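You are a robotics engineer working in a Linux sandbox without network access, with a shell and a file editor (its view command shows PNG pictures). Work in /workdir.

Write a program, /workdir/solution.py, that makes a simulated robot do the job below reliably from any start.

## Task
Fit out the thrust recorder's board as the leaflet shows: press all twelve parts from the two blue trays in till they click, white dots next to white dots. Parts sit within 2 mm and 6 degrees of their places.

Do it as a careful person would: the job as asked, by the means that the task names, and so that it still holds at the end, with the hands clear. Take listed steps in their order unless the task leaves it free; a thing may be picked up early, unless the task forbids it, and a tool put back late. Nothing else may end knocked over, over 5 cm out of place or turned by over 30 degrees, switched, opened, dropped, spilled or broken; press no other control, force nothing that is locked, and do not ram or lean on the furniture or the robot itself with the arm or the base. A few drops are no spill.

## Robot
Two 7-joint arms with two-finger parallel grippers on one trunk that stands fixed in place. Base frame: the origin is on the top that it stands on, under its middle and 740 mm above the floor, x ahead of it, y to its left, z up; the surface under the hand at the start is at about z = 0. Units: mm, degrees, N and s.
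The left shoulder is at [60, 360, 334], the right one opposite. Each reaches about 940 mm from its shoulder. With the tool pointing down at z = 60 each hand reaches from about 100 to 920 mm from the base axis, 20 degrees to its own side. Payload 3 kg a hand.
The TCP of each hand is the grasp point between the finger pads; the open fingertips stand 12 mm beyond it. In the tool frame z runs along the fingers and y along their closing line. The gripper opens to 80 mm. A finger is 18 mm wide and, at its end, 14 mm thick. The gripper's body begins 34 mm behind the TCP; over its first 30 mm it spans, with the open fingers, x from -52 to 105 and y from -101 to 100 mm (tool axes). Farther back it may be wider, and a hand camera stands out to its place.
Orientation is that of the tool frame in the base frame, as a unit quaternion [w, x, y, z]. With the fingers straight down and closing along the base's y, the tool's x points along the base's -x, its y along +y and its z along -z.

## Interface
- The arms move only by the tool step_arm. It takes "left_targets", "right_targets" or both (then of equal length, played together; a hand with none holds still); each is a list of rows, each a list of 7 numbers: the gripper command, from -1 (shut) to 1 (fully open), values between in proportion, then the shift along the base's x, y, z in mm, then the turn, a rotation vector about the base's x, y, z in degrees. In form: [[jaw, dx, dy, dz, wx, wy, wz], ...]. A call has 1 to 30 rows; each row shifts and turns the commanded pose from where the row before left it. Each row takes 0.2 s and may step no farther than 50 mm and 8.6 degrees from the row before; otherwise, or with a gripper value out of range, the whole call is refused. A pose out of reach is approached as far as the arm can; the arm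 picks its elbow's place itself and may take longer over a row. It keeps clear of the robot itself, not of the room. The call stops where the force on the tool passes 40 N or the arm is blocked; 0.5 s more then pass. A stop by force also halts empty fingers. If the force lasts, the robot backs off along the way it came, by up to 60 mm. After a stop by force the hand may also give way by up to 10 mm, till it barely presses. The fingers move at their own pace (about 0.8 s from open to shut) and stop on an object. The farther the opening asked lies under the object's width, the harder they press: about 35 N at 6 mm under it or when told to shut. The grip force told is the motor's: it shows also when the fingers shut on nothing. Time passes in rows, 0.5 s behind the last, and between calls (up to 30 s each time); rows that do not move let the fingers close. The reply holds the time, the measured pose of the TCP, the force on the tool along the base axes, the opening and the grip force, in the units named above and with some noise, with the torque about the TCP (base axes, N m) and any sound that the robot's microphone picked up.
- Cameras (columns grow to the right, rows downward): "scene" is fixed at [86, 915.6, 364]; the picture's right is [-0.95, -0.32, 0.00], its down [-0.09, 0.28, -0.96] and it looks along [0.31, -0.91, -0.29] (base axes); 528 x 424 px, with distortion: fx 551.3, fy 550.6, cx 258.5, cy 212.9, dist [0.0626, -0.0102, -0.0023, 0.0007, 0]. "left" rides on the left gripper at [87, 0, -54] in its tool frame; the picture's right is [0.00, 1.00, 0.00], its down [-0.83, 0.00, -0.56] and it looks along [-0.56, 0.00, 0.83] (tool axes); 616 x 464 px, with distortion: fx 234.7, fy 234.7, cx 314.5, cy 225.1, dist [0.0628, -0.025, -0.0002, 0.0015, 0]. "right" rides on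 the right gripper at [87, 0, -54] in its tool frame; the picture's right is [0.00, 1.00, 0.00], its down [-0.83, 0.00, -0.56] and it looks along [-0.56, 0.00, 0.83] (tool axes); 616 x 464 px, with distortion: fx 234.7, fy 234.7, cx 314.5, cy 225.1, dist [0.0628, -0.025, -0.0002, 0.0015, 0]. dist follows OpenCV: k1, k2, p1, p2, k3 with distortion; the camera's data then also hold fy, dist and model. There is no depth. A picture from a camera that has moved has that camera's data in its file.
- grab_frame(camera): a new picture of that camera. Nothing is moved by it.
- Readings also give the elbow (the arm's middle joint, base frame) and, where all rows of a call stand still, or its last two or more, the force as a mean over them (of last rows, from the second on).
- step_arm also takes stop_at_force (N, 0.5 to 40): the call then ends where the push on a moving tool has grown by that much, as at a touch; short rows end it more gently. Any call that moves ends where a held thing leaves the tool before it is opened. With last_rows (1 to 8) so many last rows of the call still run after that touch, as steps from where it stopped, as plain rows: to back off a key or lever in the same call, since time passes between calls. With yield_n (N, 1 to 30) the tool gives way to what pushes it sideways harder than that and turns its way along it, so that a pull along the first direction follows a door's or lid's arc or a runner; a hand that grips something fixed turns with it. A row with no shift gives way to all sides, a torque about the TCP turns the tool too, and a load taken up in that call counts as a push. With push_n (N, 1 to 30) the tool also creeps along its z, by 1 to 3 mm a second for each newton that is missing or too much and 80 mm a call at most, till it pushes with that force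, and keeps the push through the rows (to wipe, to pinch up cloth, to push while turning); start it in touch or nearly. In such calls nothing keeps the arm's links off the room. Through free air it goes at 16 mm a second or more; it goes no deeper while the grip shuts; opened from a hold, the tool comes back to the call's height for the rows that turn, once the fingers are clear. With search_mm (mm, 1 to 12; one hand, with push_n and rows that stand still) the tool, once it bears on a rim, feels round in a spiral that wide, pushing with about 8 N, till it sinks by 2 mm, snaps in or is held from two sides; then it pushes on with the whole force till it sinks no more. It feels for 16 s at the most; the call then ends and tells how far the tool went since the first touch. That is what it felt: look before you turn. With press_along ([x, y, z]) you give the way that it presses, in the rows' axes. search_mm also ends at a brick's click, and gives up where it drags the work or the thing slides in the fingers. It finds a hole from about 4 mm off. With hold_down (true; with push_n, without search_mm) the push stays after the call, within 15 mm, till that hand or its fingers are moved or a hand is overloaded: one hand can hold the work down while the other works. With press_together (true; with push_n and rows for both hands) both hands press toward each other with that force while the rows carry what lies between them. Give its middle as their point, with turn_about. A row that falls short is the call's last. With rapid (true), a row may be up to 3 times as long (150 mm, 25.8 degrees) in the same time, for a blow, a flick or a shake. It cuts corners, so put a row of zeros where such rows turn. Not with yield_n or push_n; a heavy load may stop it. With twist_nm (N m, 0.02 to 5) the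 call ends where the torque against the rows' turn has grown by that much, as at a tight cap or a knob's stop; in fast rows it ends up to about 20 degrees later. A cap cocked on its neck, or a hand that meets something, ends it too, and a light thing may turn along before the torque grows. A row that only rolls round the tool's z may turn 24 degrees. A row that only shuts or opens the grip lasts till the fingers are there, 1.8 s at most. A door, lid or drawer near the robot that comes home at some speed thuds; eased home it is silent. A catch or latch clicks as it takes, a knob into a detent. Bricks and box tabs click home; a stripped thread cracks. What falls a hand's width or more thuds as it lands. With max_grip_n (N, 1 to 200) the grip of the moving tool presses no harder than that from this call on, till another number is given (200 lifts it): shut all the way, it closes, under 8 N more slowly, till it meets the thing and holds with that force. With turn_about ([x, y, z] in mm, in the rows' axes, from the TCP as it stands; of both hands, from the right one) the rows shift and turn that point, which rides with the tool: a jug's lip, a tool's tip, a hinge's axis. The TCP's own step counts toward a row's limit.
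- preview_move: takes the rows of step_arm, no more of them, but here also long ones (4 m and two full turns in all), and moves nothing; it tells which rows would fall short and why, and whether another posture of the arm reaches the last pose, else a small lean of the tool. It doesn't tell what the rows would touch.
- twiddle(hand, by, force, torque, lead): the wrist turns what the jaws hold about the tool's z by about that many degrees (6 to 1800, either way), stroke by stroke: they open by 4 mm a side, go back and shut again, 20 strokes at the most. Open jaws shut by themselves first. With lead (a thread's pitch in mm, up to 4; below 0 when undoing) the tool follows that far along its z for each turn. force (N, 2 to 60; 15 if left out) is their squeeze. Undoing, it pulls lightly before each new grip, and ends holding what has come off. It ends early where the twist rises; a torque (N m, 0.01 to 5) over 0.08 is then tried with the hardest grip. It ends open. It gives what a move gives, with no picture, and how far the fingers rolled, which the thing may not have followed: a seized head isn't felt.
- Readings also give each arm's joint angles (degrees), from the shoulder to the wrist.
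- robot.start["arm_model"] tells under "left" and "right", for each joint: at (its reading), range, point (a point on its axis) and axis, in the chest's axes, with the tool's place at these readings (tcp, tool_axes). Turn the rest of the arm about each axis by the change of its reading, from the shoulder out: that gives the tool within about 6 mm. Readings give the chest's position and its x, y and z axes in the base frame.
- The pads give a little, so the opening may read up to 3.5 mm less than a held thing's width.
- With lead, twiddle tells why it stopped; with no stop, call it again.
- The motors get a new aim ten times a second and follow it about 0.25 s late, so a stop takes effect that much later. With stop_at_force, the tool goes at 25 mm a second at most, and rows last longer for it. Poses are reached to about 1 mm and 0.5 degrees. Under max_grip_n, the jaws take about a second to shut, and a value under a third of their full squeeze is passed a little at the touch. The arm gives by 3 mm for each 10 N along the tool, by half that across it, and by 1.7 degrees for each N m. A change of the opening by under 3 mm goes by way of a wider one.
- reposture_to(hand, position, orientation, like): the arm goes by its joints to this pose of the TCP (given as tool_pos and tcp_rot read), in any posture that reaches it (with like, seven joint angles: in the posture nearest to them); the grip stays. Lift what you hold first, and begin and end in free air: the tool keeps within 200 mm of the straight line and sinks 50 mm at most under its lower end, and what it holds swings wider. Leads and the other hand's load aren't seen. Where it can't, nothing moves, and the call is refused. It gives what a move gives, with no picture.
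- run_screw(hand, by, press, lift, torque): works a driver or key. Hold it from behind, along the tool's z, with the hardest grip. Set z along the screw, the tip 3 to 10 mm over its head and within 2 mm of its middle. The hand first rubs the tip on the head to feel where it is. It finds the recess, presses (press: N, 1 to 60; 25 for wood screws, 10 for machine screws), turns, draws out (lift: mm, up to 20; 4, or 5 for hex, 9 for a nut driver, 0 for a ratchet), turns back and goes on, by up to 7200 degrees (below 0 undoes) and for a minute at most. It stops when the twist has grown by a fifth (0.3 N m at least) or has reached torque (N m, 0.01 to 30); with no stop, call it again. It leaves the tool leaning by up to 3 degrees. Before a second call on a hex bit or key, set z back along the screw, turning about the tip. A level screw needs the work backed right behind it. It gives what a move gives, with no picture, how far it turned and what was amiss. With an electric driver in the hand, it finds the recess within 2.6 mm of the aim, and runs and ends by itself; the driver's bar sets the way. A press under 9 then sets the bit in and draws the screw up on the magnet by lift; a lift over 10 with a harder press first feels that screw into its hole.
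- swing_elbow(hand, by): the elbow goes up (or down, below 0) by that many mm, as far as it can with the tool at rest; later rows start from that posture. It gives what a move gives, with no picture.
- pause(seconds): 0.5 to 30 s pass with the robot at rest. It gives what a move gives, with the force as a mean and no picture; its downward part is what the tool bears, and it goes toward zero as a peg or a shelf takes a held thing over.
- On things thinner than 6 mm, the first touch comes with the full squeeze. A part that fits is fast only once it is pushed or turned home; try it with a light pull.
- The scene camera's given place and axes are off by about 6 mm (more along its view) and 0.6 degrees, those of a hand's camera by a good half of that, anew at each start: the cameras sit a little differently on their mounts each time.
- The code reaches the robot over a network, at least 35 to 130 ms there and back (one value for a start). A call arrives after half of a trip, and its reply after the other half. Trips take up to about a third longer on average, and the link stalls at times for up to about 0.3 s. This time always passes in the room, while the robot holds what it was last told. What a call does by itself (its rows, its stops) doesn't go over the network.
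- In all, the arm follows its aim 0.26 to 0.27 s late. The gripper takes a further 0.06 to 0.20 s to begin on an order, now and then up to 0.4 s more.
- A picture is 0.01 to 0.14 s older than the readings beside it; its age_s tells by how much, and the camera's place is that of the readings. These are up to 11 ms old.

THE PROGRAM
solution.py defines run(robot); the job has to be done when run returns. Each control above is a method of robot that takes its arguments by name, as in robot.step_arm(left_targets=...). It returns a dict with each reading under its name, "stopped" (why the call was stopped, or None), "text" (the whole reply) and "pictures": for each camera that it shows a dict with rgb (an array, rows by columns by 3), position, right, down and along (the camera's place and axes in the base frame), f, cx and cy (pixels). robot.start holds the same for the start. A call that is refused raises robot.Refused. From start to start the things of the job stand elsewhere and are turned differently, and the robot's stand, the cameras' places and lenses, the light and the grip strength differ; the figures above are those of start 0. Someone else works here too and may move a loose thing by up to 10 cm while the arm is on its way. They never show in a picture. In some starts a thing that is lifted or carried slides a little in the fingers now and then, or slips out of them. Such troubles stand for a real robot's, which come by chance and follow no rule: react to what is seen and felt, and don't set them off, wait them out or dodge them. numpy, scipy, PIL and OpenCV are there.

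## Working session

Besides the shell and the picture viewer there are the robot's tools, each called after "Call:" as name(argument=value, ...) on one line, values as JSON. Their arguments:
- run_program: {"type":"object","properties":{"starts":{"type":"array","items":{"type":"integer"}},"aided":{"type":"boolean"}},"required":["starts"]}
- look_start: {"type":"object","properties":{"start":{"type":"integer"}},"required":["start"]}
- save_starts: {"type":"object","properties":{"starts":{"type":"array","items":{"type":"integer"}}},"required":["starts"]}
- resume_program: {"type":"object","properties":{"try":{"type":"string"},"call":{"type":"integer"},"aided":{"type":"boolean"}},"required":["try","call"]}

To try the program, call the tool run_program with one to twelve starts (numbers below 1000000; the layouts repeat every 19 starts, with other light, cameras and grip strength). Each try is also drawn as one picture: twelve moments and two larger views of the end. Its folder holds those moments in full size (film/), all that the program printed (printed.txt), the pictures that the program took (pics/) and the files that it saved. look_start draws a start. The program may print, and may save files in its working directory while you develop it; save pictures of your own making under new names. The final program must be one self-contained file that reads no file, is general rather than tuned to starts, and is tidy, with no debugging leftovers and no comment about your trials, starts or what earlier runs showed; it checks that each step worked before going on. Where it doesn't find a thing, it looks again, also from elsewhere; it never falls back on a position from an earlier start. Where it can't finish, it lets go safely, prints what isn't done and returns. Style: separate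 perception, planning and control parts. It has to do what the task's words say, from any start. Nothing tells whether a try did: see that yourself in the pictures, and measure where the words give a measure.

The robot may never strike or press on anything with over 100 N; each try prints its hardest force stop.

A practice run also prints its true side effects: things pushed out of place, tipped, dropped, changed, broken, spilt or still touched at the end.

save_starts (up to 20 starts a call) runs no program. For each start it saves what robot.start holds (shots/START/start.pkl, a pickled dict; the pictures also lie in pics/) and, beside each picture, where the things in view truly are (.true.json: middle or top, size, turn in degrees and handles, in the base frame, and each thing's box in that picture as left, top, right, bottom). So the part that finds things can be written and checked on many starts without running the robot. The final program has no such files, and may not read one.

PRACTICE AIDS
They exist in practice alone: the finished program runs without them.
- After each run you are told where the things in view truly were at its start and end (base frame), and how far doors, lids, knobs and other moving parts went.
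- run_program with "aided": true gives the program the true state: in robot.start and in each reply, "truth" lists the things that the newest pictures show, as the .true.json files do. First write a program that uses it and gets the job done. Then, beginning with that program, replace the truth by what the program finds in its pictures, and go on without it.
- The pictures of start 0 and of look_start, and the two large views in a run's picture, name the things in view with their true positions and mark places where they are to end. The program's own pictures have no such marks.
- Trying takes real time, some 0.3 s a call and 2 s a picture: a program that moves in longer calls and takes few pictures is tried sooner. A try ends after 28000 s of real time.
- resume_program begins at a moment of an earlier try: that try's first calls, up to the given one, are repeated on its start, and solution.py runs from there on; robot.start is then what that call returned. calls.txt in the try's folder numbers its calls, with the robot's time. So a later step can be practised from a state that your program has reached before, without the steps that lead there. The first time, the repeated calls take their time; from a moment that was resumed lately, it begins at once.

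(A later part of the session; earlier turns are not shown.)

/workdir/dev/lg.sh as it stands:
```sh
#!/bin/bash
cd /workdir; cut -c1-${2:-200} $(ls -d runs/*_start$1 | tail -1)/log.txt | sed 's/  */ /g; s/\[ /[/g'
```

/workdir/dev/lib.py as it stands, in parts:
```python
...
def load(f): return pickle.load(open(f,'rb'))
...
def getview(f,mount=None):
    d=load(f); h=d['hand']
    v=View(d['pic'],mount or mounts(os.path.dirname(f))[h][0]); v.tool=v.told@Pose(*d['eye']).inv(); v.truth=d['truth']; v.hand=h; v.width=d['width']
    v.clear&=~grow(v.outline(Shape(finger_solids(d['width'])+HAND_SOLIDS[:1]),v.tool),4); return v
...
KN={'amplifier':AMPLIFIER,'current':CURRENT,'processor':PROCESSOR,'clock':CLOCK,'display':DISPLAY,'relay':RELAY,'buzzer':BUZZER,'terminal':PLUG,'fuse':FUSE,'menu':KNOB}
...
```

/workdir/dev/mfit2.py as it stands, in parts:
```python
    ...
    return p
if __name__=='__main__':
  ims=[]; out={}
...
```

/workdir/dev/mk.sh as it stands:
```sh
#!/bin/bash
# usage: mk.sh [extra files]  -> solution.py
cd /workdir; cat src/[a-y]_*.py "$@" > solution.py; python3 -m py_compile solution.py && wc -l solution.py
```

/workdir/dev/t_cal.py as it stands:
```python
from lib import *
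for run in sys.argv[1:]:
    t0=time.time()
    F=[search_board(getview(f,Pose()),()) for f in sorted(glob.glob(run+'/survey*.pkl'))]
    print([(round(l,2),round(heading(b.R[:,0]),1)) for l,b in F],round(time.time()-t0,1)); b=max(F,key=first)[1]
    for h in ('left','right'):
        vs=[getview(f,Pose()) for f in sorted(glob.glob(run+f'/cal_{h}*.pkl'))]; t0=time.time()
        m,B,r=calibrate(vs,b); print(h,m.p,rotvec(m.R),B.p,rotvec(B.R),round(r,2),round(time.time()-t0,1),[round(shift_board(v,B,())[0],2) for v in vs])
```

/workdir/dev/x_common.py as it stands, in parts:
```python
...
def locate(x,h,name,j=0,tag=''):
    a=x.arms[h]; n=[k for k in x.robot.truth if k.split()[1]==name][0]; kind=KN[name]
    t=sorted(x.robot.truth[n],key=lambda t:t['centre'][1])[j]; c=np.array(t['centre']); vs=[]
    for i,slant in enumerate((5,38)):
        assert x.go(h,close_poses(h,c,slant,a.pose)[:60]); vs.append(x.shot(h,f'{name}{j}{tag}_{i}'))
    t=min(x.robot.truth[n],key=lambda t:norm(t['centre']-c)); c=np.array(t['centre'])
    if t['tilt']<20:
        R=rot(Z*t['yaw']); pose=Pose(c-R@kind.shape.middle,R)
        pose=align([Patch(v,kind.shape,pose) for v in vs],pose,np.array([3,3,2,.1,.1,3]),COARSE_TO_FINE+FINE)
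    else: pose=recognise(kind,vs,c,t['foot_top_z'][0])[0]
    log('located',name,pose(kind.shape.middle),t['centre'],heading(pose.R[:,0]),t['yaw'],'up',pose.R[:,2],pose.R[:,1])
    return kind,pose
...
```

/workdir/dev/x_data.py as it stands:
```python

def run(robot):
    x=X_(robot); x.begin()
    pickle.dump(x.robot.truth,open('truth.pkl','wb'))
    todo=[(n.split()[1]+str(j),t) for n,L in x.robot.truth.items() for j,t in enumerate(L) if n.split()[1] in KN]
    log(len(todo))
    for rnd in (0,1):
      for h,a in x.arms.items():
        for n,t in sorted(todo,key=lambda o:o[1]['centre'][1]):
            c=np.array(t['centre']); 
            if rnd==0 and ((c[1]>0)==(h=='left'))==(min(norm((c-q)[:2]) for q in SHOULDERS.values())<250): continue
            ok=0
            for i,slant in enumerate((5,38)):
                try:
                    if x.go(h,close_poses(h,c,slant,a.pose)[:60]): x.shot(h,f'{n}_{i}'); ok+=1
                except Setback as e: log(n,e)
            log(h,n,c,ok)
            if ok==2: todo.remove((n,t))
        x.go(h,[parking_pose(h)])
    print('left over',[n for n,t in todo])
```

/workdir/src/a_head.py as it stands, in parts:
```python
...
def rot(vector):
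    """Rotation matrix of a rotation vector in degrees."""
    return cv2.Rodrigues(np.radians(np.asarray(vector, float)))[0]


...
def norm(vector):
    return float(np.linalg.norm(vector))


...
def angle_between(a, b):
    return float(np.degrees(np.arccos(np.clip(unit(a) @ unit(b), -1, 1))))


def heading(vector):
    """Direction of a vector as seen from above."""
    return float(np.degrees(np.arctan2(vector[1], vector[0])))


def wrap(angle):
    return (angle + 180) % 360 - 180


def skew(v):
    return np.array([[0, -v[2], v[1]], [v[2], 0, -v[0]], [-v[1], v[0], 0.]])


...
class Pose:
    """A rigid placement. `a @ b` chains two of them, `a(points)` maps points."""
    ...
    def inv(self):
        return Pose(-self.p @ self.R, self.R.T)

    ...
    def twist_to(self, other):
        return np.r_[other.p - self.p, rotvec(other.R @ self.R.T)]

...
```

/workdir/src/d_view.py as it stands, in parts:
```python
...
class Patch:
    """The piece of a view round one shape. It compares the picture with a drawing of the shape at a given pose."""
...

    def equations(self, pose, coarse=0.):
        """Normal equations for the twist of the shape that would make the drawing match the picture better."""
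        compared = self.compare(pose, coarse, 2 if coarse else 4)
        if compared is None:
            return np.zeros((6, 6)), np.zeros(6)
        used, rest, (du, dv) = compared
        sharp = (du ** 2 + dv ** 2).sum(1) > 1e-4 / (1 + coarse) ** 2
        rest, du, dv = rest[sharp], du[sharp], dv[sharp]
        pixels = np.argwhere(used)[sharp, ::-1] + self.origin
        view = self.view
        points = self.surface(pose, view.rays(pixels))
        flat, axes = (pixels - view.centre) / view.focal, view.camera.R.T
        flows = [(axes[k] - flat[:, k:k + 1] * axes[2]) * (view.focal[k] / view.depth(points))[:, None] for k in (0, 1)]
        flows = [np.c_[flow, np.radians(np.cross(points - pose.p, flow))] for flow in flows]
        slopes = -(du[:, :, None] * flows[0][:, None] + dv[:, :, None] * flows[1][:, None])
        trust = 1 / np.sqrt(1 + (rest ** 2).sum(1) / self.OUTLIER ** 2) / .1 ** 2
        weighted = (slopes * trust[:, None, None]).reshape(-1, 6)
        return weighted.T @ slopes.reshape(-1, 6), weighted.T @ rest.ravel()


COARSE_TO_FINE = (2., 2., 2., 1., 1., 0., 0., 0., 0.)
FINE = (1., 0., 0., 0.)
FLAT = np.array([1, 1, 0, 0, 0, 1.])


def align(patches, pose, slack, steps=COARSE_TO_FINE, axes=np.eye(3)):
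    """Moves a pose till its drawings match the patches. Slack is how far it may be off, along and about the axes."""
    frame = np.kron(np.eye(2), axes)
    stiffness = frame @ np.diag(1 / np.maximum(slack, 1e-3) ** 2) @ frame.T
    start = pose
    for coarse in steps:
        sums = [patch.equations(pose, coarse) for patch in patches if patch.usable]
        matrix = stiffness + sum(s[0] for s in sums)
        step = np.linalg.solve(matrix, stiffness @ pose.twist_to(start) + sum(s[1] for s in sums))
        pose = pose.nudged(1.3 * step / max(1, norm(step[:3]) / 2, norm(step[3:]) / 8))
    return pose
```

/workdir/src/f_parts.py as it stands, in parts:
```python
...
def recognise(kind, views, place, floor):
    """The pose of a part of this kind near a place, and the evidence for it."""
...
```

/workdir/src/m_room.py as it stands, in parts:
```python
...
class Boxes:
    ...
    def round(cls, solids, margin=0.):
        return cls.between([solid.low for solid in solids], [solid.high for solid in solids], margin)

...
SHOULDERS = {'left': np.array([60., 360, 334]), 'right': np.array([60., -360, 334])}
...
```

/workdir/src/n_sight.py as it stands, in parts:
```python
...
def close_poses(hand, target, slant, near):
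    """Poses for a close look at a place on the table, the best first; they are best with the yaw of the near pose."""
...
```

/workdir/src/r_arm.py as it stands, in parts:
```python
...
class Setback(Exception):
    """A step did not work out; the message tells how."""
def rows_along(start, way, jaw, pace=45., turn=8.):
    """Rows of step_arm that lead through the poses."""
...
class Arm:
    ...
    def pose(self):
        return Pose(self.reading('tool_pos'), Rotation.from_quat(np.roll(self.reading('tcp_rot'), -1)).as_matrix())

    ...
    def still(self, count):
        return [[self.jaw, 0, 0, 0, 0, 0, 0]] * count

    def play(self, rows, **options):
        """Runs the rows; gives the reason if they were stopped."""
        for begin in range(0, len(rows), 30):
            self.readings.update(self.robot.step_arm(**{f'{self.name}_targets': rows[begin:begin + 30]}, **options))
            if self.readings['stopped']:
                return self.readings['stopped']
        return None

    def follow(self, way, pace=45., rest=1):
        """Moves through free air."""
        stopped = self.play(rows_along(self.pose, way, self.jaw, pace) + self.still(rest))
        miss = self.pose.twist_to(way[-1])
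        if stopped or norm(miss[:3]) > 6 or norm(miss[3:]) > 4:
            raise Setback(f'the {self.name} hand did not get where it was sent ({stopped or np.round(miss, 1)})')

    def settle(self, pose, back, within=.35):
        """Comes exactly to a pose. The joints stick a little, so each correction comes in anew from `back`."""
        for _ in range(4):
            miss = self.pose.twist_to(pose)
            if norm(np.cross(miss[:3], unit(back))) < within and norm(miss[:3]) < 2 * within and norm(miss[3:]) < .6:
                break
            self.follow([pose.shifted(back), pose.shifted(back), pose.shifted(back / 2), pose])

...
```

```bash
cd /workdir; dev/lg.sh 0 150 | tail -n +4
```

```text
===== processor
located processor [182.36 144.6 6.35] [183.0, 145.0, 6.0] 131.63446713851752 132.0 up [-0. 0. 1.] [-0.75 -0.66 -0. ]
hold [0. 0. 17.4] 44.0
above p [-0.01 0.1 4.2 ] F [-0.2 -0.4 0.6] T [-0.01, 0.0, 0.0] w 54.1 0.0 
down p [-0.31 0.3 -1. ] F [0.2 0.3 0.2] T [0.0, -0.03, -0.01] w 54.1 0.1 
shut p [0.09 0.9 0.4 ] F [0.3 -0.4 2.4] T [-0.06, 0.0, 0.02] w 42.8 35.1 
lifted p [182.6 143.6 56.5] F [0.3 0.6 -0.4] T [0.0, -0.01, 0.01] w 42.8 35.0 
inhand [0.19 0.64 17.82] diff [-0.41 1.27 0.02 -1.07 1.43 -0.39]
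inhand [-1.61 0.44 18.99] diff [-2.21 1.06 1.18 0.23 -1.17 1.37]
board 0.5 [0.05 -0.69 0.08 0.17 0.06 0. ]
 probe (0, -2.1) [0.6 -2.27] -> [-0.46 -1.34 3.83] F [-0.59 2.66 0.2 ] 
 probe (0, -1.4) [0.02 -1.11] -> [-0.75 -1.47 3.63] F [-0.38 1.08 -0.7 ] 
 probe (0, -0.7) [0.1 -0.8] -> [0.22 -1.1 5.73] F [-0.81 -2.67 -0.1 ] 
 probe (0, 0) [0.52 0.23] -> [0.43 0.22 4.53] F [-0.66 -0.65 0.7 ] 
 probe (0, 0.7) [-0.36 1.37] -> [-0.04 -0.31 3.63] F [-0.13 -2.32 0.6 ] 
 probe (0, 1.4) [0.14 1.41] -> [-0.1 0.59 4.63] F [-0.1 -1.41 1.5 ] 
 probe (0, 2.1) [-0.11 1.99] -> [0.78 0.85 5.43] F [0.44 -1.97 0.8 ] 
 probe (-3, 0) [-3.05 -0.33] -> [-3.78 0.12 4.32] F [-0.55 0.66 0.6 ] 
 probe (-1.5, 0) [-1.49 -1.12] -> [-1.5 0.49 5.02] F [0.22 -0.28 -0.3 ] 
 probe (1.5, 0) [0.58 -0.57] -> [0.82 0.35 3.53] F [-1.2 2.72 -1.4 ] 
 probe (3, 0) [2.88 -0.5 ] -> [3.15 0.02 4.13] F [0.06 -0.8 1.4 ] 
 step [0.29 -0.95 5.33] [0.4 0.6 0.3] 
 step [0.19 -0.95 4.13] [-0.1 -0.2 2.2] 
 step [0.29 -0.85 3.43] [-0.2 -1. 4.2] 
 step [0.29 -0.75 2.83] [-1.2 -1.4 5.2] 
 step [0.69 -0.55 2.33] [-0.9 -1.4 6.7] 
 step [0.59 -0.45 1.83] [1. -0.2 8. ] 
 step [0.39 -0.25 1.33] [1.6 -0.8 9.4] 
 step [0.49 -0.15 -0.97] [1.2 -0.2 8. ] ['heard: snap']
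 step [0.49 -0.05 -0.97] [-1.1 -4.5 11.1] 
 step [0.49 -0.05 -1.07] [1. -3.3 13.7] 
 step [0.49 -0.05 -1.07] [-0.2 -4.2 15.9] 
 step [0.49 -0.05 -1.07] [-3.7 -5.2 21.2] 
 step [0.49 -0.05 -1.17] [-3.2 -5.5 25.4] 
inhand [-3.45 0.25 19.39] diff [-1.84 -0.19 0.41 0.54 -2.19 0.91]
open p [0.39 -0.15 -0.97] F [-0.3 -0.2 -0.4] T [-0.01, 0.0, -0.01] w 51.6 0.1 
FAILED Setback('the right hand did not get where it was sent ([-0.2 0.9 9.1 -0. -0.3 -0. ])')
===== menu
located menu [205.76 29.29 8.85] [205.0, 29.0, 8.0] 45.22714059727796 47.0 up [-0. -0. 1.] [-0.71 0.7 -0. ]
hold [0. 0. 15.] 17.999999999999996
above p [0.52 -0.3 4. ] F [-0.5 -0.2 -0.6] T [0.02, 0.01, 0.02] w 28.0 0.0 
down p [0.32 0.6 0.9 ] F [0. -0.3 -0.2] T [0.02, 0.01, 0.06] w 28.0 0.1 
shut p [0.32 0.5 1. ] F [0.6 0.9 -0.4] T [0.01, 0.0, 0.01] w 16.2 35.4 
lifted p [206.8 28.4 56.6] F [-0.6 0.6 -0.4] T [-0.01, 0.0, -0.01] w 16.2 34.6 
inhand [2.65 0.25 16.32] diff [2.14 0.57 0.32 -0.48 -1.03 -1.04]
inhand [2.21 0.17 17.36] diff [1.7 0.49 1.36 -0.29 2. -0.38]
board 0.43 [0.2 0.39 0.31 -0.06 -0.03 -0.39]
 probe (0, -2.1) [0.43 -2.96] -> [0.67 -2.25 9.22] F [0.07 0.41 0.8 ] 
 probe (0, -1.4) [-0.07 -1.7 ] -> [0.13 -1.79 8.72] F [0.56 0.55 1.3 ] 
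 probe (0, -0.7) [0.13 -0.48] -> [0.32 -0.47 6.71] F [-0.58 0.96 -0.5 ] 
 probe (0, 0) [-0.1 0. ] -> [0.12 -0.49 6.41] F [-0.72 0.24 -0.3 ] 
 probe (0, 0.7) [-0.05 0.61] -> [-0.28 0.79 8.81] F [-0.66 -0.55 0.9 ] 
 probe (0, 1.4) [-0.82 1.35] -> [-0.43 0.17 8.61] F [0.06 -0.69 1.9 ] 
 probe (0, 2.1) [0.29 2.64] -> [0.08 1.42 9.11] F [0.14 -0.49 0.4 ] 
 probe (-3, 0) [-2.51 0.01] -> [-2.68 0.8 9.72] F [-0.24 0.48 0.2 ] 
 probe (-1.5, 0) [-1.7 -0.12] -> [-1.42 0.1 9.22] F [0.58 -0.96 1.1 ] 
 probe (1.5, 0) [0.7 -0.03] -> [0.64 0.56 8.51] F [-0.07 -0.31 0.5 ] 
 probe (3, 0) [2.92 -0.26] -> [3.07 -0.85 9.71] F [-0.4 0.07 1.4 ] 
 step [-0.01 0.73 10.71] [0. 1.3 -0.4] 
 step [0.19 0.73 9.61] [0.8 -0.8 0.5] 
 step [0.09 0.53 8.71] [-0.1 -0.6 0.9] 
 step [-0.01 0.33 7.11] [-0.4 -3.6 0.9] 
 step [-0.01 0.23 5.51] [-0.9 -3.8 1.4] 
 step [-0.21 0.23 5.31] [-1.2 -3.3 0.2] 
 step [0.39 0.03 3.31] [-2. -1.6 1.1] 
 step [0.19 0.33 2.21] [-0.4 -3.2 0.3] 
 step [0.49 0.33 1.01] [-2.5 -2. -0.5] 
 step [0.29 0.03 0.11] [-0.9 -1.4 0.1] 
 step [0.19 -0.27 -1.19] [-0.1 -1.7 2.7] ['heard: snap']
 step [0.19 -0.27 -1.19] [-2.8 -1.6 3.3] 
 step [0.29 -0.27 -1.19] [-4.3 -3.8 10.7] 
 step [0.29 -0.17 -1.29] [-4. -8. 14.2] 
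 step [0.49 -0.07 -1.69] [-3.5 -7.2 18.8] 
 step [0.49 0.03 -1.99] [-1.9 -8.1 18.9] 
 step [0.79 0.33 -2.99] [-1.7 -7.7 20.4] 
 step [0.79 0.33 -3.09] [-2.4 -7.9 24.6] 
inhand [0.92 0.24 17.25] diff [-1.29 0.07 -0.11 -0.03 2.29 -0.87]
open p [0.99 0.33 -3.09] F [0.1 -0.7 0.3] T [-0.01, -0.01, -0.02] w 25.6 0.0 ['heard: pop']
FAILED Setback('the right hand did not get where it was sent ([0.7 0.2 6.5 0. -0.1 -0.4])')
===== terminal
located terminal [405.21 -262.26 9.75] [405.0, -263.0, 10.0] -102.71407043017354 -103.0 up [-0.98 0.22 -0. ] [-0. 0. 1.]
cost 0.0 [0. 6.9 2.5] [0. 0. 25.]
above p [0.09 0.28 4.04] F [-0.8 0.9 -0.6] T [0.0, 0.0, 0.0] w 31.5 0.0 
down p [-0.01 -0.12 0.04] F [0.2 1.1 0.8] T [0.01, 0.02, 0.0] w 31.5 0.2 
shut p [0.09 -0.22 0.04] F [-0.2 0.2 0.3] T [0.02, -0.02, -0.01] w 20.0 35.2 
lifted p [412.4 -263.9 56.7] F [-0.5 -0.5 -0.2] T [-0.03, 0.0, -0.02] w 20.0 34.9 
inhand [1.93 0.17 6.82] diff [-0.42 0.36 -0.12 -0.15 1.17 -0.07]
A p [399.7 -3. 156.7] F [-0.2 0.8 -0.8] T [0.04, -0.03, -0.03] w 20.0 35.5 
[-41.5, 43.6, 81.3, 152.4, 32.1, -6.6, -95.9]
meet [-0.36 -1.46 -0.65 1.62 -0.12 0.84] [124.7, -42.3, -93.4, 157.7, 9.8, -1.5, -77.7]
B in p [0.89 -0.42 -0.34] F [0. 0.4 0.8] T [-0.01, -0.01, -0.01] w 31.8 0.0 
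B shut p [0.79 -0.32 -0.24] F [0.2 0.5 0.5] T [0.01, 0.0, 0.02] w 20.1 35.3 
A p [399.9 -3.2 156.6] F [0.4 -0.1 -0.2] T [0.03, -0.01, 0.0] w 20.0 34.4 
A open p [399.8 -3.2 156.5] F [0.3 0. -1.1] T [0.01, 0.02, 0.02] w 33.1 0.0 
B p [0.89 -0.42 -0.24] F [-0.1 0.4 -0.2] T [0.02, -0.01, -0.01] w 20.1 34.8 
inhand [-0.1 -0.77 25.31] diff [-0.34 0.13 0.72 0.38 1.58 -0.21]
inhand [0.1 -0.75 25.23] diff [0.2 0.02 -0.08 -0.02 -0.33 0.27]
board 0.59 [0.42 -0.02 0.03 0.19 0.02 -0.31]
 probe (0, -2.1) [-0.22 -2.15] -> [0.23 -2.61 1.64] F [-0.41 0.17 -0.7 ] 
 probe (0, -1.4) [0.54 -1.59] -> [-0.25 -1.65 2.04] F [-0.33 -0.83 -0.4 ] 
 probe (0, -0.7) [0.5 -1.09] -> [0.32 -1.2 4.04] F [0.01 -0.1 0.9 ] 
 probe (0, 0) [-0.26 -0.35] -> [0.26 0.8 2.94] F [1.55 0.73 0.2 ] 
 probe (0, 0.7) [1.18 0.47] -> [0.97 0.66 3.44] F [-0.18 -0.22 -0.3 ] 
 probe (0, 1.4) [0.05 0.78] -> [0.46 0.72 3.64] F [1.22 -2.71 0.3 ] 
 probe (0, 2.1) [-0.27 2.26] -> [0.83 1.15 3.54] F [-0.03 -0.9 -0.6 ] 
 probe (-3, 0) [-2.93 0.34] -> [-2.9 0.14 4.13] F [-0.04 0.5 1.1 ] 
 probe (-1.5, 0) [-1.85 -0.58] -> [-1.24 0.68 3.53] F [2.99 2.75 0.41] 
 probe (1.5, 0) [2.05 -0.46] -> [1.88 -0.67 4.34] F [-0.51 0.06 0.8 ] 
 probe (3, 0) [3.48 0.56] -> [3.58 0.67 4.25] F [-0.21 0.08 0.2 ] 
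 step [0.48 -0.53 5.94] [2.8 -0.4 0.5] 
 step [0.18 0.07 4.54] [4.9 0. 1.4] 
 step [0.18 -0.13 4.34] [2.9 0.4 1.6] 
 step [0.48 -0.23 3.74] [3.6 0.1 2.9] 
 step [0.38 -0.83 3.04] [3.2 1.4 6.4] 
 step [0.38 -0.73 2.84] [4.4 0.3 5.6] 
 step [0.38 -0.83 2.54] [2.5 3.5 8.8] 
 step [0.48 -0.73 1.84] [0.6 4.2 12.2] 
 step [0.58 -0.13 0.04] [2.7 3.1 8.4] ['heard: snap']
 step [0.88 -0.03 -0.86] [2.3 2.6 10. ] 
 step [0.88 -0.13 -0.86] [2.4 4.5 11.8] 
 step [0.88 -0.13 -0.96] [2.7 4.2 15.2] 
 step [0.88 -0.13 -0.96] [1.4 6. 18.4] 
 step [0.88 -0.13 -1.06] [2.1 8.2 22.2] 
inhand [-0.07 -0.69 25.1 ] diff [-0.16 0.05 -0.13 -0.14 -0.76 0.1 ]
open p [0.78 0.07 -0.76] F [-0.5 0.3 -0.1] T [-0.02, 0.04, -0.01] w 29.2 0.0 
FAILED Setback('the left hand did not get where it was sent ([1.2 0.4 9. 0. 0. 0. ])')
```

```bash
cd /workdir; python3 - <<'E'
p='/workdir/src/d_view.py'; s=open(p).read()
a=s.index("    def equations"); 
s=s.replace('''        return weighted.T @ slopes.reshape(-1, 6), weighted.T @ rest.ravel()
''','''        return weighted.T @ slopes.reshape(-1, 6), weighted.T @ rest.ravel()

    def guarded_equations(self, pose, coarse=0.):
        """The same, allowing for the shape being a little untrue: above all, one view says little about distance."""
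        matrix, pull = self.equations(pose, coarse)
        middle = pose(self.shape.middle)
        ray, doubt, lever = middle - self.view.camera.p, np.diag([.1] * 3 + [1.] * 3) ** 2, np.eye(6)
        doubt[:3, :3] += np.outer(ray, ray) * .025 ** 2
        lever[:3, 3:] = np.radians(skew(middle - pose.p))
        damping = np.linalg.inv(np.eye(6) + matrix @ lever @ doubt @ lever.T)
        return damping @ matrix, damping @ pull
''')
s=s.replace("sums = [patch.equations(pose, coarse)","sums = [patch.guarded_equations(pose, coarse)")
open(p,'w').write(s)
p='/workdir/src/r_arm.py'; s=open(p).read()
a=s.index('    def follow'); b=s.index('    def settle')
s=s[:a]+'''    def follow(self, way, pace=45., rest=1):
        """Moves through free air. What the arm had given under a load is made up in a second move."""
        stopped = self.play(rows_along(self.pose, way, self.jaw, pace) + self.still(rest))
        if not stopped and 3 < norm(way[-1].p - self.pose.p) < 15:
            stopped = self.play(rows_along(self.pose, way[-1:], self.jaw, pace) + self.still(rest))
        miss = self.pose.twist_to(way[-1])
        if stopped or norm(miss[:3]) > 5 or norm(miss[3:]) > 4:
            raise Setback(f'the {self.name} hand did not get where it was sent ({stopped or "out of reach"})')

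'''+s[b:]
s=s.replace("def settle(self, pose, back, within=.35)","def settle(self, pose, back, within=.6)")
open(p,'w').write(s)
p='/workdir/dev/x_data.py'; s=open(p).read()
s=s.replace("if rnd==0 and ((c[1]>0)==(h=='left'))==(min(norm((c-q)[:2]) for q in SHOULDERS.values())<250): continue","if rnd==0 and (c[1]>0)!=(h=='left'): continue")
s=s.replace("close_poses(h,c,slant,a.pose)[:60]","close_poses(h,c,slant,a.pose)[:150]").replace("    pickle.dump(x.robot.truth,open('truth.pkl','wb'))\n","    pickle.dump(x.robot.truth,open('truth.pkl','wb')); x.robot.truth=copy.deepcopy(x.robot.truth)\n")
open(p,'w').write(s)
E
dev/mk.sh dev/x_common.py dev/x_data.py; cd dev; export OMP_NUM_THREADS=1 OPENBLAS_NUM_THREADS=1; python3 t_cal.py ../runs/007_start4
```

```text
1223 solution.py
[(0.39, -89.6), (0.54, -90.4), (0.24, 1.2), (0.44, -90.8), (0.13, 0.0), (0.16, 174.4)] 12.0
left [ 2.07 -4.62  3.4 ] [0.38 0.16 0.35] [365.67  39.16  -0.76] [ -0.1   -0.16 -90.11] 1.0 8.0 [0.31, 0.55, 0.43, 0.54, 0.44, 0.4]
right [2.06 0.07 0.83] [-0.12  0.02 -0.16] [365.04  40.02  -0.34] [ -0.04  -0.13 -90.07] 1.07 9.1 [0.46, 0.61, 0.5, 0.52, 0.52, 0.45]
```

Call:
run_program(starts=[20,21,22,23,27,29,33,37], aided=true)

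```text
start 20: the program ran to its end; ended at 224 s after 157 calls; force stops 0; side effects: none; picture: runs/013_start20/film.png
truly, at the start (base frame, mm): recorder carrier board middle [338.0, -80.0, 18.0], turned -3.0 degrees; blue processor module middle [278.0, 114.0, 10.0], turned -102.0 degrees; green amplifier module middle [323.0, 277.0, 9.0], turned -118.0 degrees; green amplifier module middle [450.0, -302.0, 9.0], turned 127.0 degrees; red current module middle [352.0, -407.0, 10.0], turned 108.0 degrees; purple clock module middle [312.0, 345.0, 6.0], turned -42.0 degrees; teal display module middle [200.0, 267.0, 6.0], turned 146.0 degrees; orange relay middle [238.0, -359.0, 10.0], turned 2.0 degrees; black buzzer middle [462.0, 286.0, 11.0], turned -166.0 degrees; yellow fuse middle [478.0, -59.0, 9.0], turned -121.0 degrees; green terminal plug middle [271.0, 45.0, 6.0], turned -155.0 degrees; green terminal plug middle [316.0, 190.0, 10.0], turned 34.0 degrees; silver menu knob middle [275.0, -305.0, 12.0], turned -3.0 degrees; thrust recorder leaflet middle [611.0, -32.0, 133.0], turned -91.0 degrees; blue parts tray middle [365.0, -315.0, 7.0], turned -90.0 degrees; blue module tray middle [365.0, 195.0, 7.0], turned -90.0 degrees
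truly, at the end (base frame, mm): recorder carrier board middle [338.0, -80.0, 18.0], turned -3.0 degrees; blue processor module middle [278.0, 114.0, 10.0], turned -102.0 degrees; green amplifier module middle [323.0, 277.0, 9.0], turned -118.0 degrees; green amplifier module middle [450.0, -302.0, 9.0], turned 127.0 degrees; red current module middle [352.0, -407.0, 10.0], turned 108.0 degrees; purple clock module middle [312.0, 345.0, 6.0], turned -42.0 degrees; teal display module middle [200.0, 267.0, 6.0], turned 146.0 degrees; orange relay middle [238.0, -359.0, 10.0], turned 2.0 degrees; black buzzer middle [462.0, 286.0, 11.0], turned -166.0 degrees; yellow fuse middle [478.0, -59.0, 9.0], turned -121.0 degrees; green terminal plug middle [271.0, 45.0, 6.0], turned -155.0 degrees; green terminal plug middle [316.0, 190.0, 10.0], turned 34.0 degrees; silver menu knob middle [275.0, -305.0, 12.0], turned -3.0 degrees; teal junior t-shirt middle [366.0, 499.0, 38.0]
left over ['display0']

start 21: the program ran to its end; ended at 210 s after 180 calls; force stops 0; side effects: none; picture: runs/013_start21/film.png
truly, at the start (base frame, mm): recorder carrier board middle [354.0, 6.0, 18.0], turned -91.0 degrees; blue processor module middle [161.0, 285.0, 6.0], turned 35.0 degrees; green amplifier module middle [416.0, 196.0, 9.0], turned 74.0 degrees; green amplifier module middle [308.0, -190.0, 9.0], turned 138.0 degrees; red current module middle [240.0, -232.0, 6.0], turned 94.0 degrees; purple clock module middle [305.0, 403.0, 6.0], turned 153.0 degrees; teal display module middle [527.0, 278.0, 6.0], turned -166.0 degrees; orange relay middle [418.0, -348.0, 14.0], turned -87.0 degrees; black buzzer middle [456.0, 8.0, 8.0], turned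 -149.0 degrees; yellow fuse middle [365.0, -180.0, 6.0], turned 140.0 degrees; green terminal plug middle [219.0, -121.0, 6.0], turned -125.0 degrees; green terminal plug middle [226.0, -54.0, 6.0], turned -45.0 degrees; silver menu knob middle [475.0, -127.0, 8.0], turned -105.0 degrees; thrust recorder leaflet middle [615.0, -10.0, 133.0], turned -90.0 degrees; blue parts tray middle [361.0, -268.0, 7.0], turned -90.0 degrees; blue module tray middle [365.0, 245.0, 7.0], turned -90.0 degrees
truly, at the end (base frame, mm): recorder carrier board middle [354.0, 6.0, 18.0], turned -91.0 degrees; blue processor module middle [161.0, 285.0, 6.0], turned 35.0 degrees; green amplifier module middle [416.0, 196.0, 9.0], turned 74.0 degrees; green amplifier module middle [308.0, -190.0, 9.0], turned 138.0 degrees; red current module middle [240.0, -232.0, 6.0], turned 94.0 degrees; purple clock module middle [305.0, 403.0, 6.0], turned 153.0 degrees; teal display module middle [527.0, 278.0, 6.0], turned -166.0 degrees; orange relay middle [418.0, -348.0, 14.0], turned -87.0 degrees; black buzzer middle [456.0, 8.0, 8.0], turned -149.0 degrees; yellow fuse middle [365.0, -180.0, 6.0], turned 140.0 degrees; green terminal plug middle [219.0, -121.0, 6.0], turned -125.0 degrees; green terminal plug middle [226.0, -54.0, 6.0], turned -45.0 degrees; silver menu knob middle [475.0, -127.0, 8.0], turned -105.0 degrees
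left over ['processor0']

start 22: the program ran to its end; ended at 230 s after 185 calls; force stops 0; side effects: none; picture: runs/013_start22/film.png
truly, at the start (base frame, mm): recorder carrier board middle [338.0, -73.0, 18.0], turned -84.0 degrees; blue processor module middle [395.0, 181.0, 10.0], turned 170.0 degrees; green amplifier module middle [234.0, 228.0, 9.0], turned -22.0 degrees; green amplifier module middle [198.0, -191.0, 5.0], turned 54.0 degrees; red current module middle [265.0, -320.0, 10.0], turned 71.0 degrees; purple clock module middle [177.0, -41.0, 6.0], turned -10.0 degrees; teal display module middle [196.0, 45.0, 6.0], turned -4.0 degrees; orange relay middle [202.0, -82.0, 10.0], turned -176.0 degrees; black buzzer middle [412.0, 235.0, 12.0], turned 136.0 degrees; yellow fuse middle [268.0, -440.0, 9.0], turned -127.0 degrees; green terminal plug middle [171.0, -13.0, 6.0], turned 7.0 degrees; green terminal plug middle [308.0, 211.0, 10.0], turned 18.0 degrees; silver menu knob middle [266.0, -394.0, 12.0], turned -158.0 degrees; thrust recorder leaflet middle [560.0, -59.0, 133.0], turned -89.0 degrees; blue parts tray middle [315.0, -315.0, 7.0], turned -90.0 degrees; yellow duster middle [291.0, -644.0, 17.0]
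truly, at the end (base frame, mm): recorder carrier board middle [338.0, -73.0, 18.0], turned -84.0 degrees; blue processor module middle [395.0, 181.0, 10.0], turned 170.0 degrees; green amplifier module middle [234.0, 228.0, 9.0], turned -22.0 degrees; green amplifier module middle [198.0, -191.0, 5.0], turned 54.0 degrees; red current module middle [265.0, -320.0, 10.0], turned 71.0 degrees; purple clock module middle [177.0, -41.0, 6.0], turned -10.0 degrees; teal display module middle [196.0, 45.0, 6.0], turned -4.0 degrees; orange relay middle [202.0, -82.0, 10.0], turned -176.0 degrees; black buzzer middle [412.0, 235.0, 12.0], turned 136.0 degrees; yellow fuse middle [268.0, -440.0, 9.0], turned -127.0 degrees; green terminal plug middle [171.0, -13.0, 6.0], turned 7.0 degrees; green terminal plug middle [308.0, 211.0, 10.0], turned 18.0 degrees; silver menu knob middle [266.0, -394.0, 12.0], turned -158.0 degrees
left over []

start 23: the program ran to its end; ended at 254 s after 206 calls; force stops 0; side effects: none; picture: runs/013_start23/film.png
truly, at the start (base frame, mm): recorder carrier board middle [365.0, 40.0, 18.0], turned -90.0 degrees; blue processor module middle [193.0, 234.0, 6.0], turned -140.0 degrees; green amplifier module middle [268.0, 385.0, 9.0], turned 90.0 degrees; green amplifier module middle [488.0, -297.0, 5.0], turned 93.0 degrees; red current module middle [409.0, -274.0, 10.0], turned 164.0 degrees; purple clock module middle [297.0, 264.0, 12.0], turned -40.0 degrees; teal display module middle [432.0, 220.0, 10.0], turned -65.0 degrees; orange relay middle [467.0, 128.0, 10.0], turned 34.0 degrees; black buzzer middle [380.0, 173.0, 8.0], turned 66.0 degrees; yellow fuse middle [398.0, -164.0, 6.0], turned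 75.0 degrees; green terminal plug middle [389.0, -341.0, 6.0], turned -3.0 degrees; green terminal plug middle [252.0, 146.0, 6.0], turned -97.0 degrees; silver menu knob middle [223.0, -264.0, 8.0], turned 90.0 degrees; thrust recorder leaflet middle [606.0, 20.0, 133.0], turned -90.0 degrees; yellow duster middle [341.0, -544.0, 17.0]; blue parts tray middle [365.0, -215.0, 7.0], turned -90.0 degrees
truly, at the end (base frame, mm): recorder carrier board middle [365.0, 40.0, 18.0], turned -90.0 degrees; blue processor module middle [193.0, 234.0, 6.0], turned -140.0 degrees; green amplifier module middle [268.0, 385.0, 9.0], turned 90.0 degrees; green amplifier module middle [488.0, -297.0, 5.0], turned 93.0 degrees; red current module middle [409.0, -274.0, 10.0], turned 164.0 degrees; purple clock module middle [297.0, 264.0, 12.0], turned -40.0 degrees; teal display module middle [432.0, 220.0, 10.0], turned -65.0 degrees; orange relay middle [467.0, 128.0, 10.0], turned 34.0 degrees; black buzzer middle [380.0, 173.0, 8.0], turned 66.0 degrees; yellow fuse middle [398.0, -164.0, 6.0], turned 75.0 degrees; green terminal plug middle [389.0, -341.0, 6.0], turned -3.0 degrees; green terminal plug middle [252.0, 146.0, 6.0], turned -97.0 degrees; silver menu knob middle [223.0, -264.0, 8.0], turned 90.0 degrees
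left over ['amplifier0']

start 27: the program ran to its end; ended at 219 s after 161 calls; force stops 0; side effects: none; picture: runs/013_start27/film.png
truly, at the start (base frame, mm): recorder carrier board middle [362.0, -73.0, 18.0], turned -94.0 degrees; blue processor module middle [186.0, 6.0, 6.0], turned -170.0 degrees; green amplifier module middle [380.0, 281.0, 9.0], turned -108.0 degrees; green amplifier module middle [280.0, -238.0, 9.0], turned -177.0 degrees; red current module middle [452.0, -415.0, 6.0], turned 56.0 degrees; purple clock module middle [199.0, -143.0, 6.0], turned -53.0 degrees; teal display module middle [107.0, 161.0, 6.0], turned -23.0 degrees; orange relay middle [398.0, -274.0, 14.0], turned 116.0 degrees; black buzzer middle [245.0, 112.0, 12.0], turned 43.0 degrees; yellow fuse middle [220.0, -227.0, 6.0], turned -80.0 degrees; green terminal plug middle [180.0, -241.0, 6.0], turned 67.0 degrees; green terminal plug middle [176.0, -58.0, 6.0], turned -143.0 degrees; silver menu knob middle [488.0, -365.0, 8.0], turned 175.0 degrees; thrust recorder leaflet middle [563.0, -96.0, 133.0], turned -92.0 degrees; yellow duster middle [291.0, -644.0, 17.0]; blue parts tray middle [315.0, -315.0, 7.0], turned -90.0 degrees
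truly, at the end (base frame, mm): recorder carrier board middle [362.0, -73.0, 18.0], turned -94.0 degrees; blue processor module middle [186.0, 6.0, 6.0], turned -170.0 degrees; green amplifier module middle [380.0, 281.0, 9.0], turned -108.0 degrees; green amplifier module middle [280.0, -238.0, 9.0], turned -177.0 degrees; red current module middle [452.0, -415.0, 6.0], turned 56.0 degrees; purple clock module middle [199.0, -143.0, 6.0], turned -53.0 degrees; teal display module middle [107.0, 161.0, 6.0], turned -23.0 degrees; orange relay middle [398.0, -274.0, 14.0], turned 116.0 degrees; black buzzer middle [245.0, 112.0, 12.0], turned 43.0 degrees; yellow fuse middle [220.0, -227.0, 6.0], turned -80.0 degrees; green terminal plug middle [180.0, -241.0, 6.0], turned 67.0 degrees; green terminal plug middle [176.0, -58.0, 6.0], turned -143.0 degrees; silver menu knob middle [488.0, -365.0, 8.0], turned 175.0 degrees
left over ['display0', 'terminal0']

start 29: the program ran to its end; ended at 227 s after 191 calls; force stops 0; side effects: none; picture: runs/013_start29/film.png
truly, at the start (base frame, mm): recorder carrier board middle [392.0, -9.0, 18.0], turned -87.0 degrees; blue processor module middle [210.0, 84.0, 6.0], turned 123.0 degrees; green amplifier module middle [256.0, 26.0, 5.0], turned -88.0 degrees; green amplifier module middle [387.0, -353.0, 9.0], turned 147.0 degrees; red current module middle [358.0, -215.0, 10.0], turned 84.0 degrees; purple clock module middle [395.0, 249.0, 10.0], turned -103.0 degrees; teal display module middle [516.0, 289.0, 6.0], turned -28.0 degrees; orange relay middle [289.0, -264.0, 14.0], turned -20.0 degrees; black buzzer middle [293.0, 339.0, 12.0], turned 67.0 degrees; yellow fuse middle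 [216.0, -193.0, 9.0], turned 10.0 degrees; green terminal plug middle [234.0, -229.0, 6.0], turned -146.0 degrees; green terminal plug middle [275.0, 239.0, 10.0], turned 96.0 degrees; silver menu knob middle [325.0, -172.0, 12.0], turned -168.0 degrees; thrust recorder leaflet middle [615.0, 26.0, 133.0], turned -92.0 degrees; blue parts tray middle [365.0, -265.0, 7.0], turned -90.0 degrees; yellow duster middle [341.0, -594.0, 17.0]
truly, at the end (base frame, mm): recorder carrier board middle [392.0, -9.0, 18.0], turned -87.0 degrees; blue processor module middle [210.0, 84.0, 6.0], turned 123.0 degrees; green amplifier module middle [256.0, 26.0, 5.0], turned -88.0 degrees; green amplifier module middle [387.0, -353.0, 9.0], turned 147.0 degrees; red current module middle [358.0, -215.0, 10.0], turned 84.0 degrees; purple clock module middle [395.0, 249.0, 10.0], turned -103.0 degrees; teal display module middle [516.0, 289.0, 6.0], turned -28.0 degrees; orange relay middle [289.0, -264.0, 14.0], turned -20.0 degrees; black buzzer middle [293.0, 339.0, 12.0], turned 67.0 degrees; yellow fuse middle [216.0, -193.0, 9.0], turned 10.0 degrees; green terminal plug middle [234.0, -229.0, 6.0], turned -146.0 degrees; green terminal plug middle [275.0, 239.0, 10.0], turned 96.0 degrees; silver menu knob middle [325.0, -172.0, 12.0], turned -168.0 degrees
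left over []

start 33: the program ran to its end; ended at 233 s after 157 calls; force stops 0; side effects: none; picture: runs/013_start33/film.png
truly, at the start (base frame, mm): recorder carrier board middle [365.0, 90.0, 18.0], turned -90.0 degrees; blue processor module middle [207.0, 152.0, 6.0], turned -99.0 degrees; green amplifier module middle [373.0, 344.0, 9.0], turned 22.0 degrees; green amplifier module middle [504.0, -206.0, 5.0], turned 8.0 degrees; red current module middle [368.0, -128.0, 10.0], turned -92.0 degrees; purple clock module middle [201.0, 102.0, 6.0], turned -2.0 degrees; teal display module middle [429.0, 369.0, 10.0], turned 6.0 degrees; orange relay middle [179.0, 2.0, 10.0], turned -33.0 degrees; black buzzer middle [198.0, 374.0, 8.0], turned 177.0 degrees; yellow fuse middle [472.0, 53.0, 9.0], turned -3.0 degrees; green terminal plug middle [471.0, 129.0, 6.0], turned -28.0 degrees; green terminal plug middle [471.0, 177.0, 6.0], turned 65.0 degrees; silver menu knob middle [221.0, -15.0, 8.0], turned -135.0 degrees; blue module tray middle [365.0, 345.0, 7.0], turned -90.0 degrees; blue parts tray middle [365.0, -165.0, 7.0], turned -90.0 degrees; thrust recorder leaflet middle [606.0, 78.0, 133.0], turned -90.0 degrees
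truly, at the end (base frame, mm): recorder carrier board middle [365.0, 90.0, 18.0], turned -90.0 degrees; blue processor module middle [207.0, 152.0, 6.0], turned -99.0 degrees; green amplifier module middle [373.0, 344.0, 9.0], turned 22.0 degrees; green amplifier module middle [504.0, -206.0, 5.0], turned 8.0 degrees; red current module middle [368.0, -128.0, 10.0], turned -92.0 degrees; purple clock module middle [201.0, 102.0, 6.0], turned -2.0 degrees; teal display module middle [429.0, 369.0, 10.0], turned 6.0 degrees; orange relay middle [179.0, 2.0, 10.0], turned -33.0 degrees; black buzzer middle [198.0, 374.0, 8.0], turned 177.0 degrees; yellow fuse middle [472.0, 53.0, 9.0], turned -3.0 degrees; green terminal plug middle [471.0, 129.0, 6.0], turned -28.0 degrees; green terminal plug middle [471.0, 177.0, 6.0], turned 65.0 degrees; silver menu knob middle [232.0, 37.0, 8.0], turned -149.0 degrees
left over ['buzzer0']

start 37: the program crashed; ended at 5 s after 1 calls; force stops 0; side effects: none; picture: runs/013_start37/film.png
truly, at the start (base frame, mm): recorder carrier board middle [394.0, 240.0, 18.0], turned -106.0 degrees; blue processor module middle [500.0, 499.0, 6.0], turned 90.0 degrees; green amplifier module middle [522.0, 567.0, 5.0], turned 100.0 degrees; green amplifier module middle [152.0, -28.0, 5.0], turned -30.0 degrees; red current module middle [330.0, -29.0, 10.0], turned 46.0 degrees; purple clock module middle [352.0, 562.0, 10.0], turned -158.0 degrees; teal display module middle [373.0, 485.0, 10.0], turned 26.0 degrees; orange relay middle [379.0, -11.0, 14.0], turned 93.0 degrees; yellow fuse middle [267.0, 233.0, 9.0], turned 121.0 degrees; green terminal plug middle [316.0, -114.0, 10.0], turned 100.0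 degrees; green terminal plug middle [244.0, 493.0, 10.0], turned -68.0 degrees; silver menu knob middle [235.0, 273.0, 8.0], turned 73.0 degrees; blue module tray middle [365.0, 495.0, 7.0], turned -90.0 degrees; teal junior t-shirt middle [366.0, 800.0, 38.0]; thrust recorder leaflet middle [615.0, 240.0, 133.0], turned -90.0 degrees; white laundry tub middle [360.0, 810.0, 35.0], turned 0.0 degrees
truly, at the end (base frame, mm): recorder carrier board middle [394.0, 240.0, 18.0], turned -106.0 degrees; blue processor module middle [500.0, 499.0, 6.0], turned 90.0 degrees; green amplifier module middle [522.0, 567.0, 5.0], turned 100.0 degrees; green amplifier module middle [152.0, -28.0, 5.0], turned -30.0 degrees; red current module middle [330.0, -29.0, 10.0], turned 46.0 degrees; purple clock module middle [352.0, 562.0, 10.0], turned -158.0 degrees; teal display module middle [373.0, 485.0, 10.0], turned 26.0 degrees; orange relay middle [379.0, -11.0, 14.0], turned 93.0 degrees; yellow fuse middle [267.0, 233.0, 9.0], turned 121.0 degrees; green terminal plug middle [316.0, -114.0, 10.0], turned 100.0 degrees; green terminal plug middle [244.0, 493.0, 10.0], turned -68.0 degrees; silver menu knob middle [235.0, 273.0, 8.0], turned 73.0 degrees; thrust recorder leaflet middle [615.0, 240.0, 133.0], turned -90.0 degrees; blue parts tray middle [353.0, -23.0, 7.0], turned -93.0 degrees; blue module tray middle [365.0, 495.0, 7.0], turned -90.0 degrees
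Traceback (most recent call last):
  File "solution.py", line 1206, in run
    x=X_(robot); x.begin()
                 ~~~~~~~^^
  File "solution.py", line 1144, in begin
    a.follow(sweep(h,a.pose,p),rest=2); views.append(s.shot(h,f'survey_{h}_{i}'))
    ~~~~~~~~^^^^^^^^^^^^^^^^^^^^^^^^^^
  File "solution.py", line 1066, in follow
    raise Setback(f'the {self.name} hand did not get where it was sent ({stopped or "out of reach"})')
<run_path>.Setback: the left hand did not get where it was sent (out of reach)
```

```bash
cd /workdir/dev; export OMP_NUM_THREADS=1 OPENBLAS_NUM_THREADS=1; grep '^== start' tab.txt | cut -c10-75 | sed 's/scene.*//' | tr -d '\n' | sed 's/\.[0-9]//g; s/  */ /g'; echo; for r in ../runs/013_start{20,21,22,23,27,29,33}; do sed -n 2,3p $r/log.txt | awk '{printf "%s %s %.2f | ", $1,$2,$NF}'; done; echo; cat > t_fit.py <<'E'
from lib import *
def closes():
    for run in ['../runs/007_start0']+sorted(glob.glob('../runs/013_start[23]*')):
        if not os.path.exists(run+'/truth.pkl'): continue
        T=load(run+'/truth.pkl')
        for n,L in T.items():
            for j,t in enumerate(L):
                nm=n.split()[1]; fs=[f'{run}/{nm}{j}_{i}.pkl' for i in (0,1)]
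                if nm in KN and all(os.path.exists(f) for f in fs):
                    vs=[getview(f) for f in fs]
                    ts=[u for u in vs[0].truth if u['name']==n]
                    if ts and vs[0].hand==vs[1].hand: yield run[-2:],nm,fs,vs,min(ts,key=lambda u:norm(np.subtract(u['centre'],t['centre'])))
if __name__=='__main__':
    out=[]
    for run,nm,fs,vs,t in closes():
        kind=KN[nm]; c=np.array(t['centre'])
        if t['tilt']<20:
            R=rot(Z*t['yaw']); pose=Pose(c-R@kind.shape.middle,R)
            pose=align([Patch(v,kind.shape,pose) for v in vs],pose,np.array([2,2,1,.3,.3,1]),COARSE_TO_FINE)
        else: pose=recognise(kind,vs,c,t['foot_top_z'][0])[0]
        out.append((run,nm,fs,t,pose.p,pose.R))
    pickle.dump(out,open('closefits.pkl','wb'))
    for nm in KN:
        e=np.array([Pose(p,R)(KN[nm].shape.middle)-t['centre'] for r,n,f,t,p,R in out if n==nm]); print(nm,len(e),e.mean(0),e.std(0))
    print([(r,n,round(angle_between(R[:,2],Z)),round(wrap(heading(R[:,0])-t['yaw']))) for r,n,f,t,p,R in out if t['tilt']>=20])
E
python3 t_fit.py
python3 - <<'E'
from lib import *
for run in ['../runs/007_start0']+sorted(glob.glob('../runs/013_start[23]*'))[:-1]:
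  for h in ('left','right'):
    W=[];T=[]
    for f in glob.glob(run+'/*_[0-9].pkl'):
        if load(f)['hand']!=h: continue
        v=getview(f); im=v.rgb[v.clear][::7]; r,g,b=im.T+1e-3
        w=(r/g>1.15)&(r/g<1.7)&(b/g<.85)&(b/g>.4)&(g>.2); t=(b/r>1.15)&(g/r>1.08)&(b>g)&(g>.25)
        if w.mean()>.1: W.append(np.median(im[w],0))
        if t.mean()>.05: T.append(np.median(im[t],0))
    W=np.array(W);T=np.array(T); print(run[-2:],h[0],'wood g',np.percentile(W[:,1],[0,50,100]),(W/W[:,1:2]).mean(0)[::2],(W/W[:,1:2]).std(0)[::2],'tray g',np.percentile(T[:,1],[0,50,100]),(T/T[:,1:2]).mean(0)[::2])
E
```

```text
0 L [546, 105, 309] R [552, -402, 261] 1 L [552, 92, 301] R [496, -452, 248] 2 L [623, 241, 296] R [593, -308, 273] 3 L [485, -7, 269] R [415, -475, 345] 4 L [593, 146, 245] R [573, -317, 349] 5 L [551, -13, 253] R [454, -524, 351] 6 L [556, 64, 303] R [549, -428, 262] 7 L [484, 12, 259] R [426, -421, 350] 8 L [556, -57, 255] R [425, -521, 257] 9 L [634, 158, 276] R [538, -312, 252] 10 L [556, 146, 323] R [511, -307, 346] 11 L [628, 239, 274] R [635, -272, 301] 12 L [633, -88, 254] R [459, -460, 261] 13 L [575, 88, 297] R [404, -442, 342] 14 L [584, 352, 308] R [512, -161, 269] 15 L [602, 182, 256] R [527, -231, 328] 16 L [492, 228, 257] R [509, -199, 266] 17 L [600, 52, 320] R [417, -476, 351] 18 L [426, 492, 300] R [580, 87, 262] 
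left 6 0.93 | right 6 0.75 | left 6 0.99 | right 6 0.82 | left 6 0.95 | right 6 1.03 | left 6 1.06 | right 6 10.32 | left 6 1.04 | right 6 2.22 | left 6 3.93 | right 6 0.98 | left 6 0.96 | right 6 0.78 | 
amplifier 15 [-0.    0.13  0.11] [0.91 0.71 0.29]
current 8 [-0.08  0.31  0.19] [0.98 0.46 0.39]
processor 7 [0.17 0.53 0.05] [0.89 0.79 0.44]
clock 7 [ 0.41  0.92 -0.02] [0.86 0.98 0.37]
display 6 [ 0.05  0.52 -1.06] [1.39 0.56 0.51]
relay 8 [0.15 0.56 0.14] [0.68 0.75 0.31]
buzzer 7 [ 0.21  0.23 -1.22] [1.08 0.92 0.28]
terminal 15 [-0.13  0.06 -0.54] [0.84 2.23 0.59]
fuse 8 [ 0.32  0.02 -0.1 ] [1.24 0.71 0.58]
menu 8 [-0.66  0.46 -1.04] [0.61 0.64 0.88]
[('t0', 'fuse', 86, 0), ('t0', 'terminal', 91, 0), ('t0', 'terminal', 90, 1), ('20', 'buzzer', 91, 0), ('20', 'terminal', 91, -180), ('20', 'terminal', 95, -180), ('21', 'fuse', 90, 0), ('21', 'terminal', 91, 1), ('21', 'terminal', 92, 180), ('22', 'terminal', 91, -180), ('22', 'terminal', 95, -180), ('23', 'fuse', 90, 0), ('23', 'terminal', 91, 180), ('23', 'terminal', 91, 1), ('27', 'fuse', 90, 0), ('27', 'terminal', 89, 179), ('29', 'fuse', 90, -96), ('29', 'terminal', 85, 179), ('29', 'terminal', 93, 180), ('33', 'terminal', 90, -180), ('33', 'terminal', 87, -1)]
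t0 l wood g [0.38 0.48 0.59] [1.38 0.64] [0.03 0.01] tray g [0.58 0.75 0.85] [0.85 1.1 ]
t0 r wood g [0.35 0.42 0.56] [1.37 0.63] [0.03 0.02] tray g [0.51 0.64 0.73] [0.83 1.11]
20 l wood g [0.36 0.42 0.52] [1.38 0.64] [0.02 0.01] tray g [0.48 0.64 0.73] [0.85 1.11]
20 r wood g [0.35 0.43 0.55] [1.36 0.67] [0.03 0.02] tray g [0.47 0.62 0.71] [0.83 1.16]
21 l wood g [0.38 0.52 0.6 ] [1.27 0.7 ] [0.02 0.01] tray g [0.58 0.66 0.75] [0.78 1.19]
21 r wood g [0.35 0.5  0.56] [1.31 0.7 ] [0.02 0.02] tray g [0.58 0.66 0.83] [0.81 1.18]
22 l wood g [0.32 0.43 0.55] [1.34 0.64] [0.02 0.01] tray g [0.52 0.57 0.67] [0.8  1.12]
22 r wood g [0.34 0.42 0.49] [1.3  0.67] [0.02 0.02] tray g [0.55 0.61 0.64] [0.79 1.15]
23 l wood g [0.42 0.5  0.65] [1.32 0.68] [0.02 0.02] tray g [0.56 0.76 0.86] [0.82 1.17]
23 r wood g [0.4  0.47 0.55] [1.3  0.69] [0.02 0.01] tray g [0.55 0.68 0.76] [0.81 1.19]
27 l wood g [0.37 0.5  0.6 ] [1.34 0.66] [0.02 0.02] tray g [0.56 0.71 0.77] [0.83 1.13]
27 r wood g [0.35 0.43 0.51] [1.34 0.65] [0.02 0.02] tray g [0.55 0.63 0.7 ] [0.82 1.14]
29 l wood g [0.34 0.46 0.54] [1.31 0.66] [0.02 0.01] tray g [0.49 0.59 0.65] [0.81 1.15]
29 r wood g [0.42 0.5  0.59] [1.38 0.64] [0.02 0.02] tray g [0.59 0.68 0.75] [0.86 1.1 ]
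33 l wood g [0.31 0.45 0.58] [1.35 0.66] [0.04 0.01] tray g [0.51 0.62 0.77] [0.83 1.14]
33 r wood g [0.43 0.5  0.58] [1.3  0.68] [0.02 0.01] tray g [0.53 0.74 0.84] [0.8  1.16]
```

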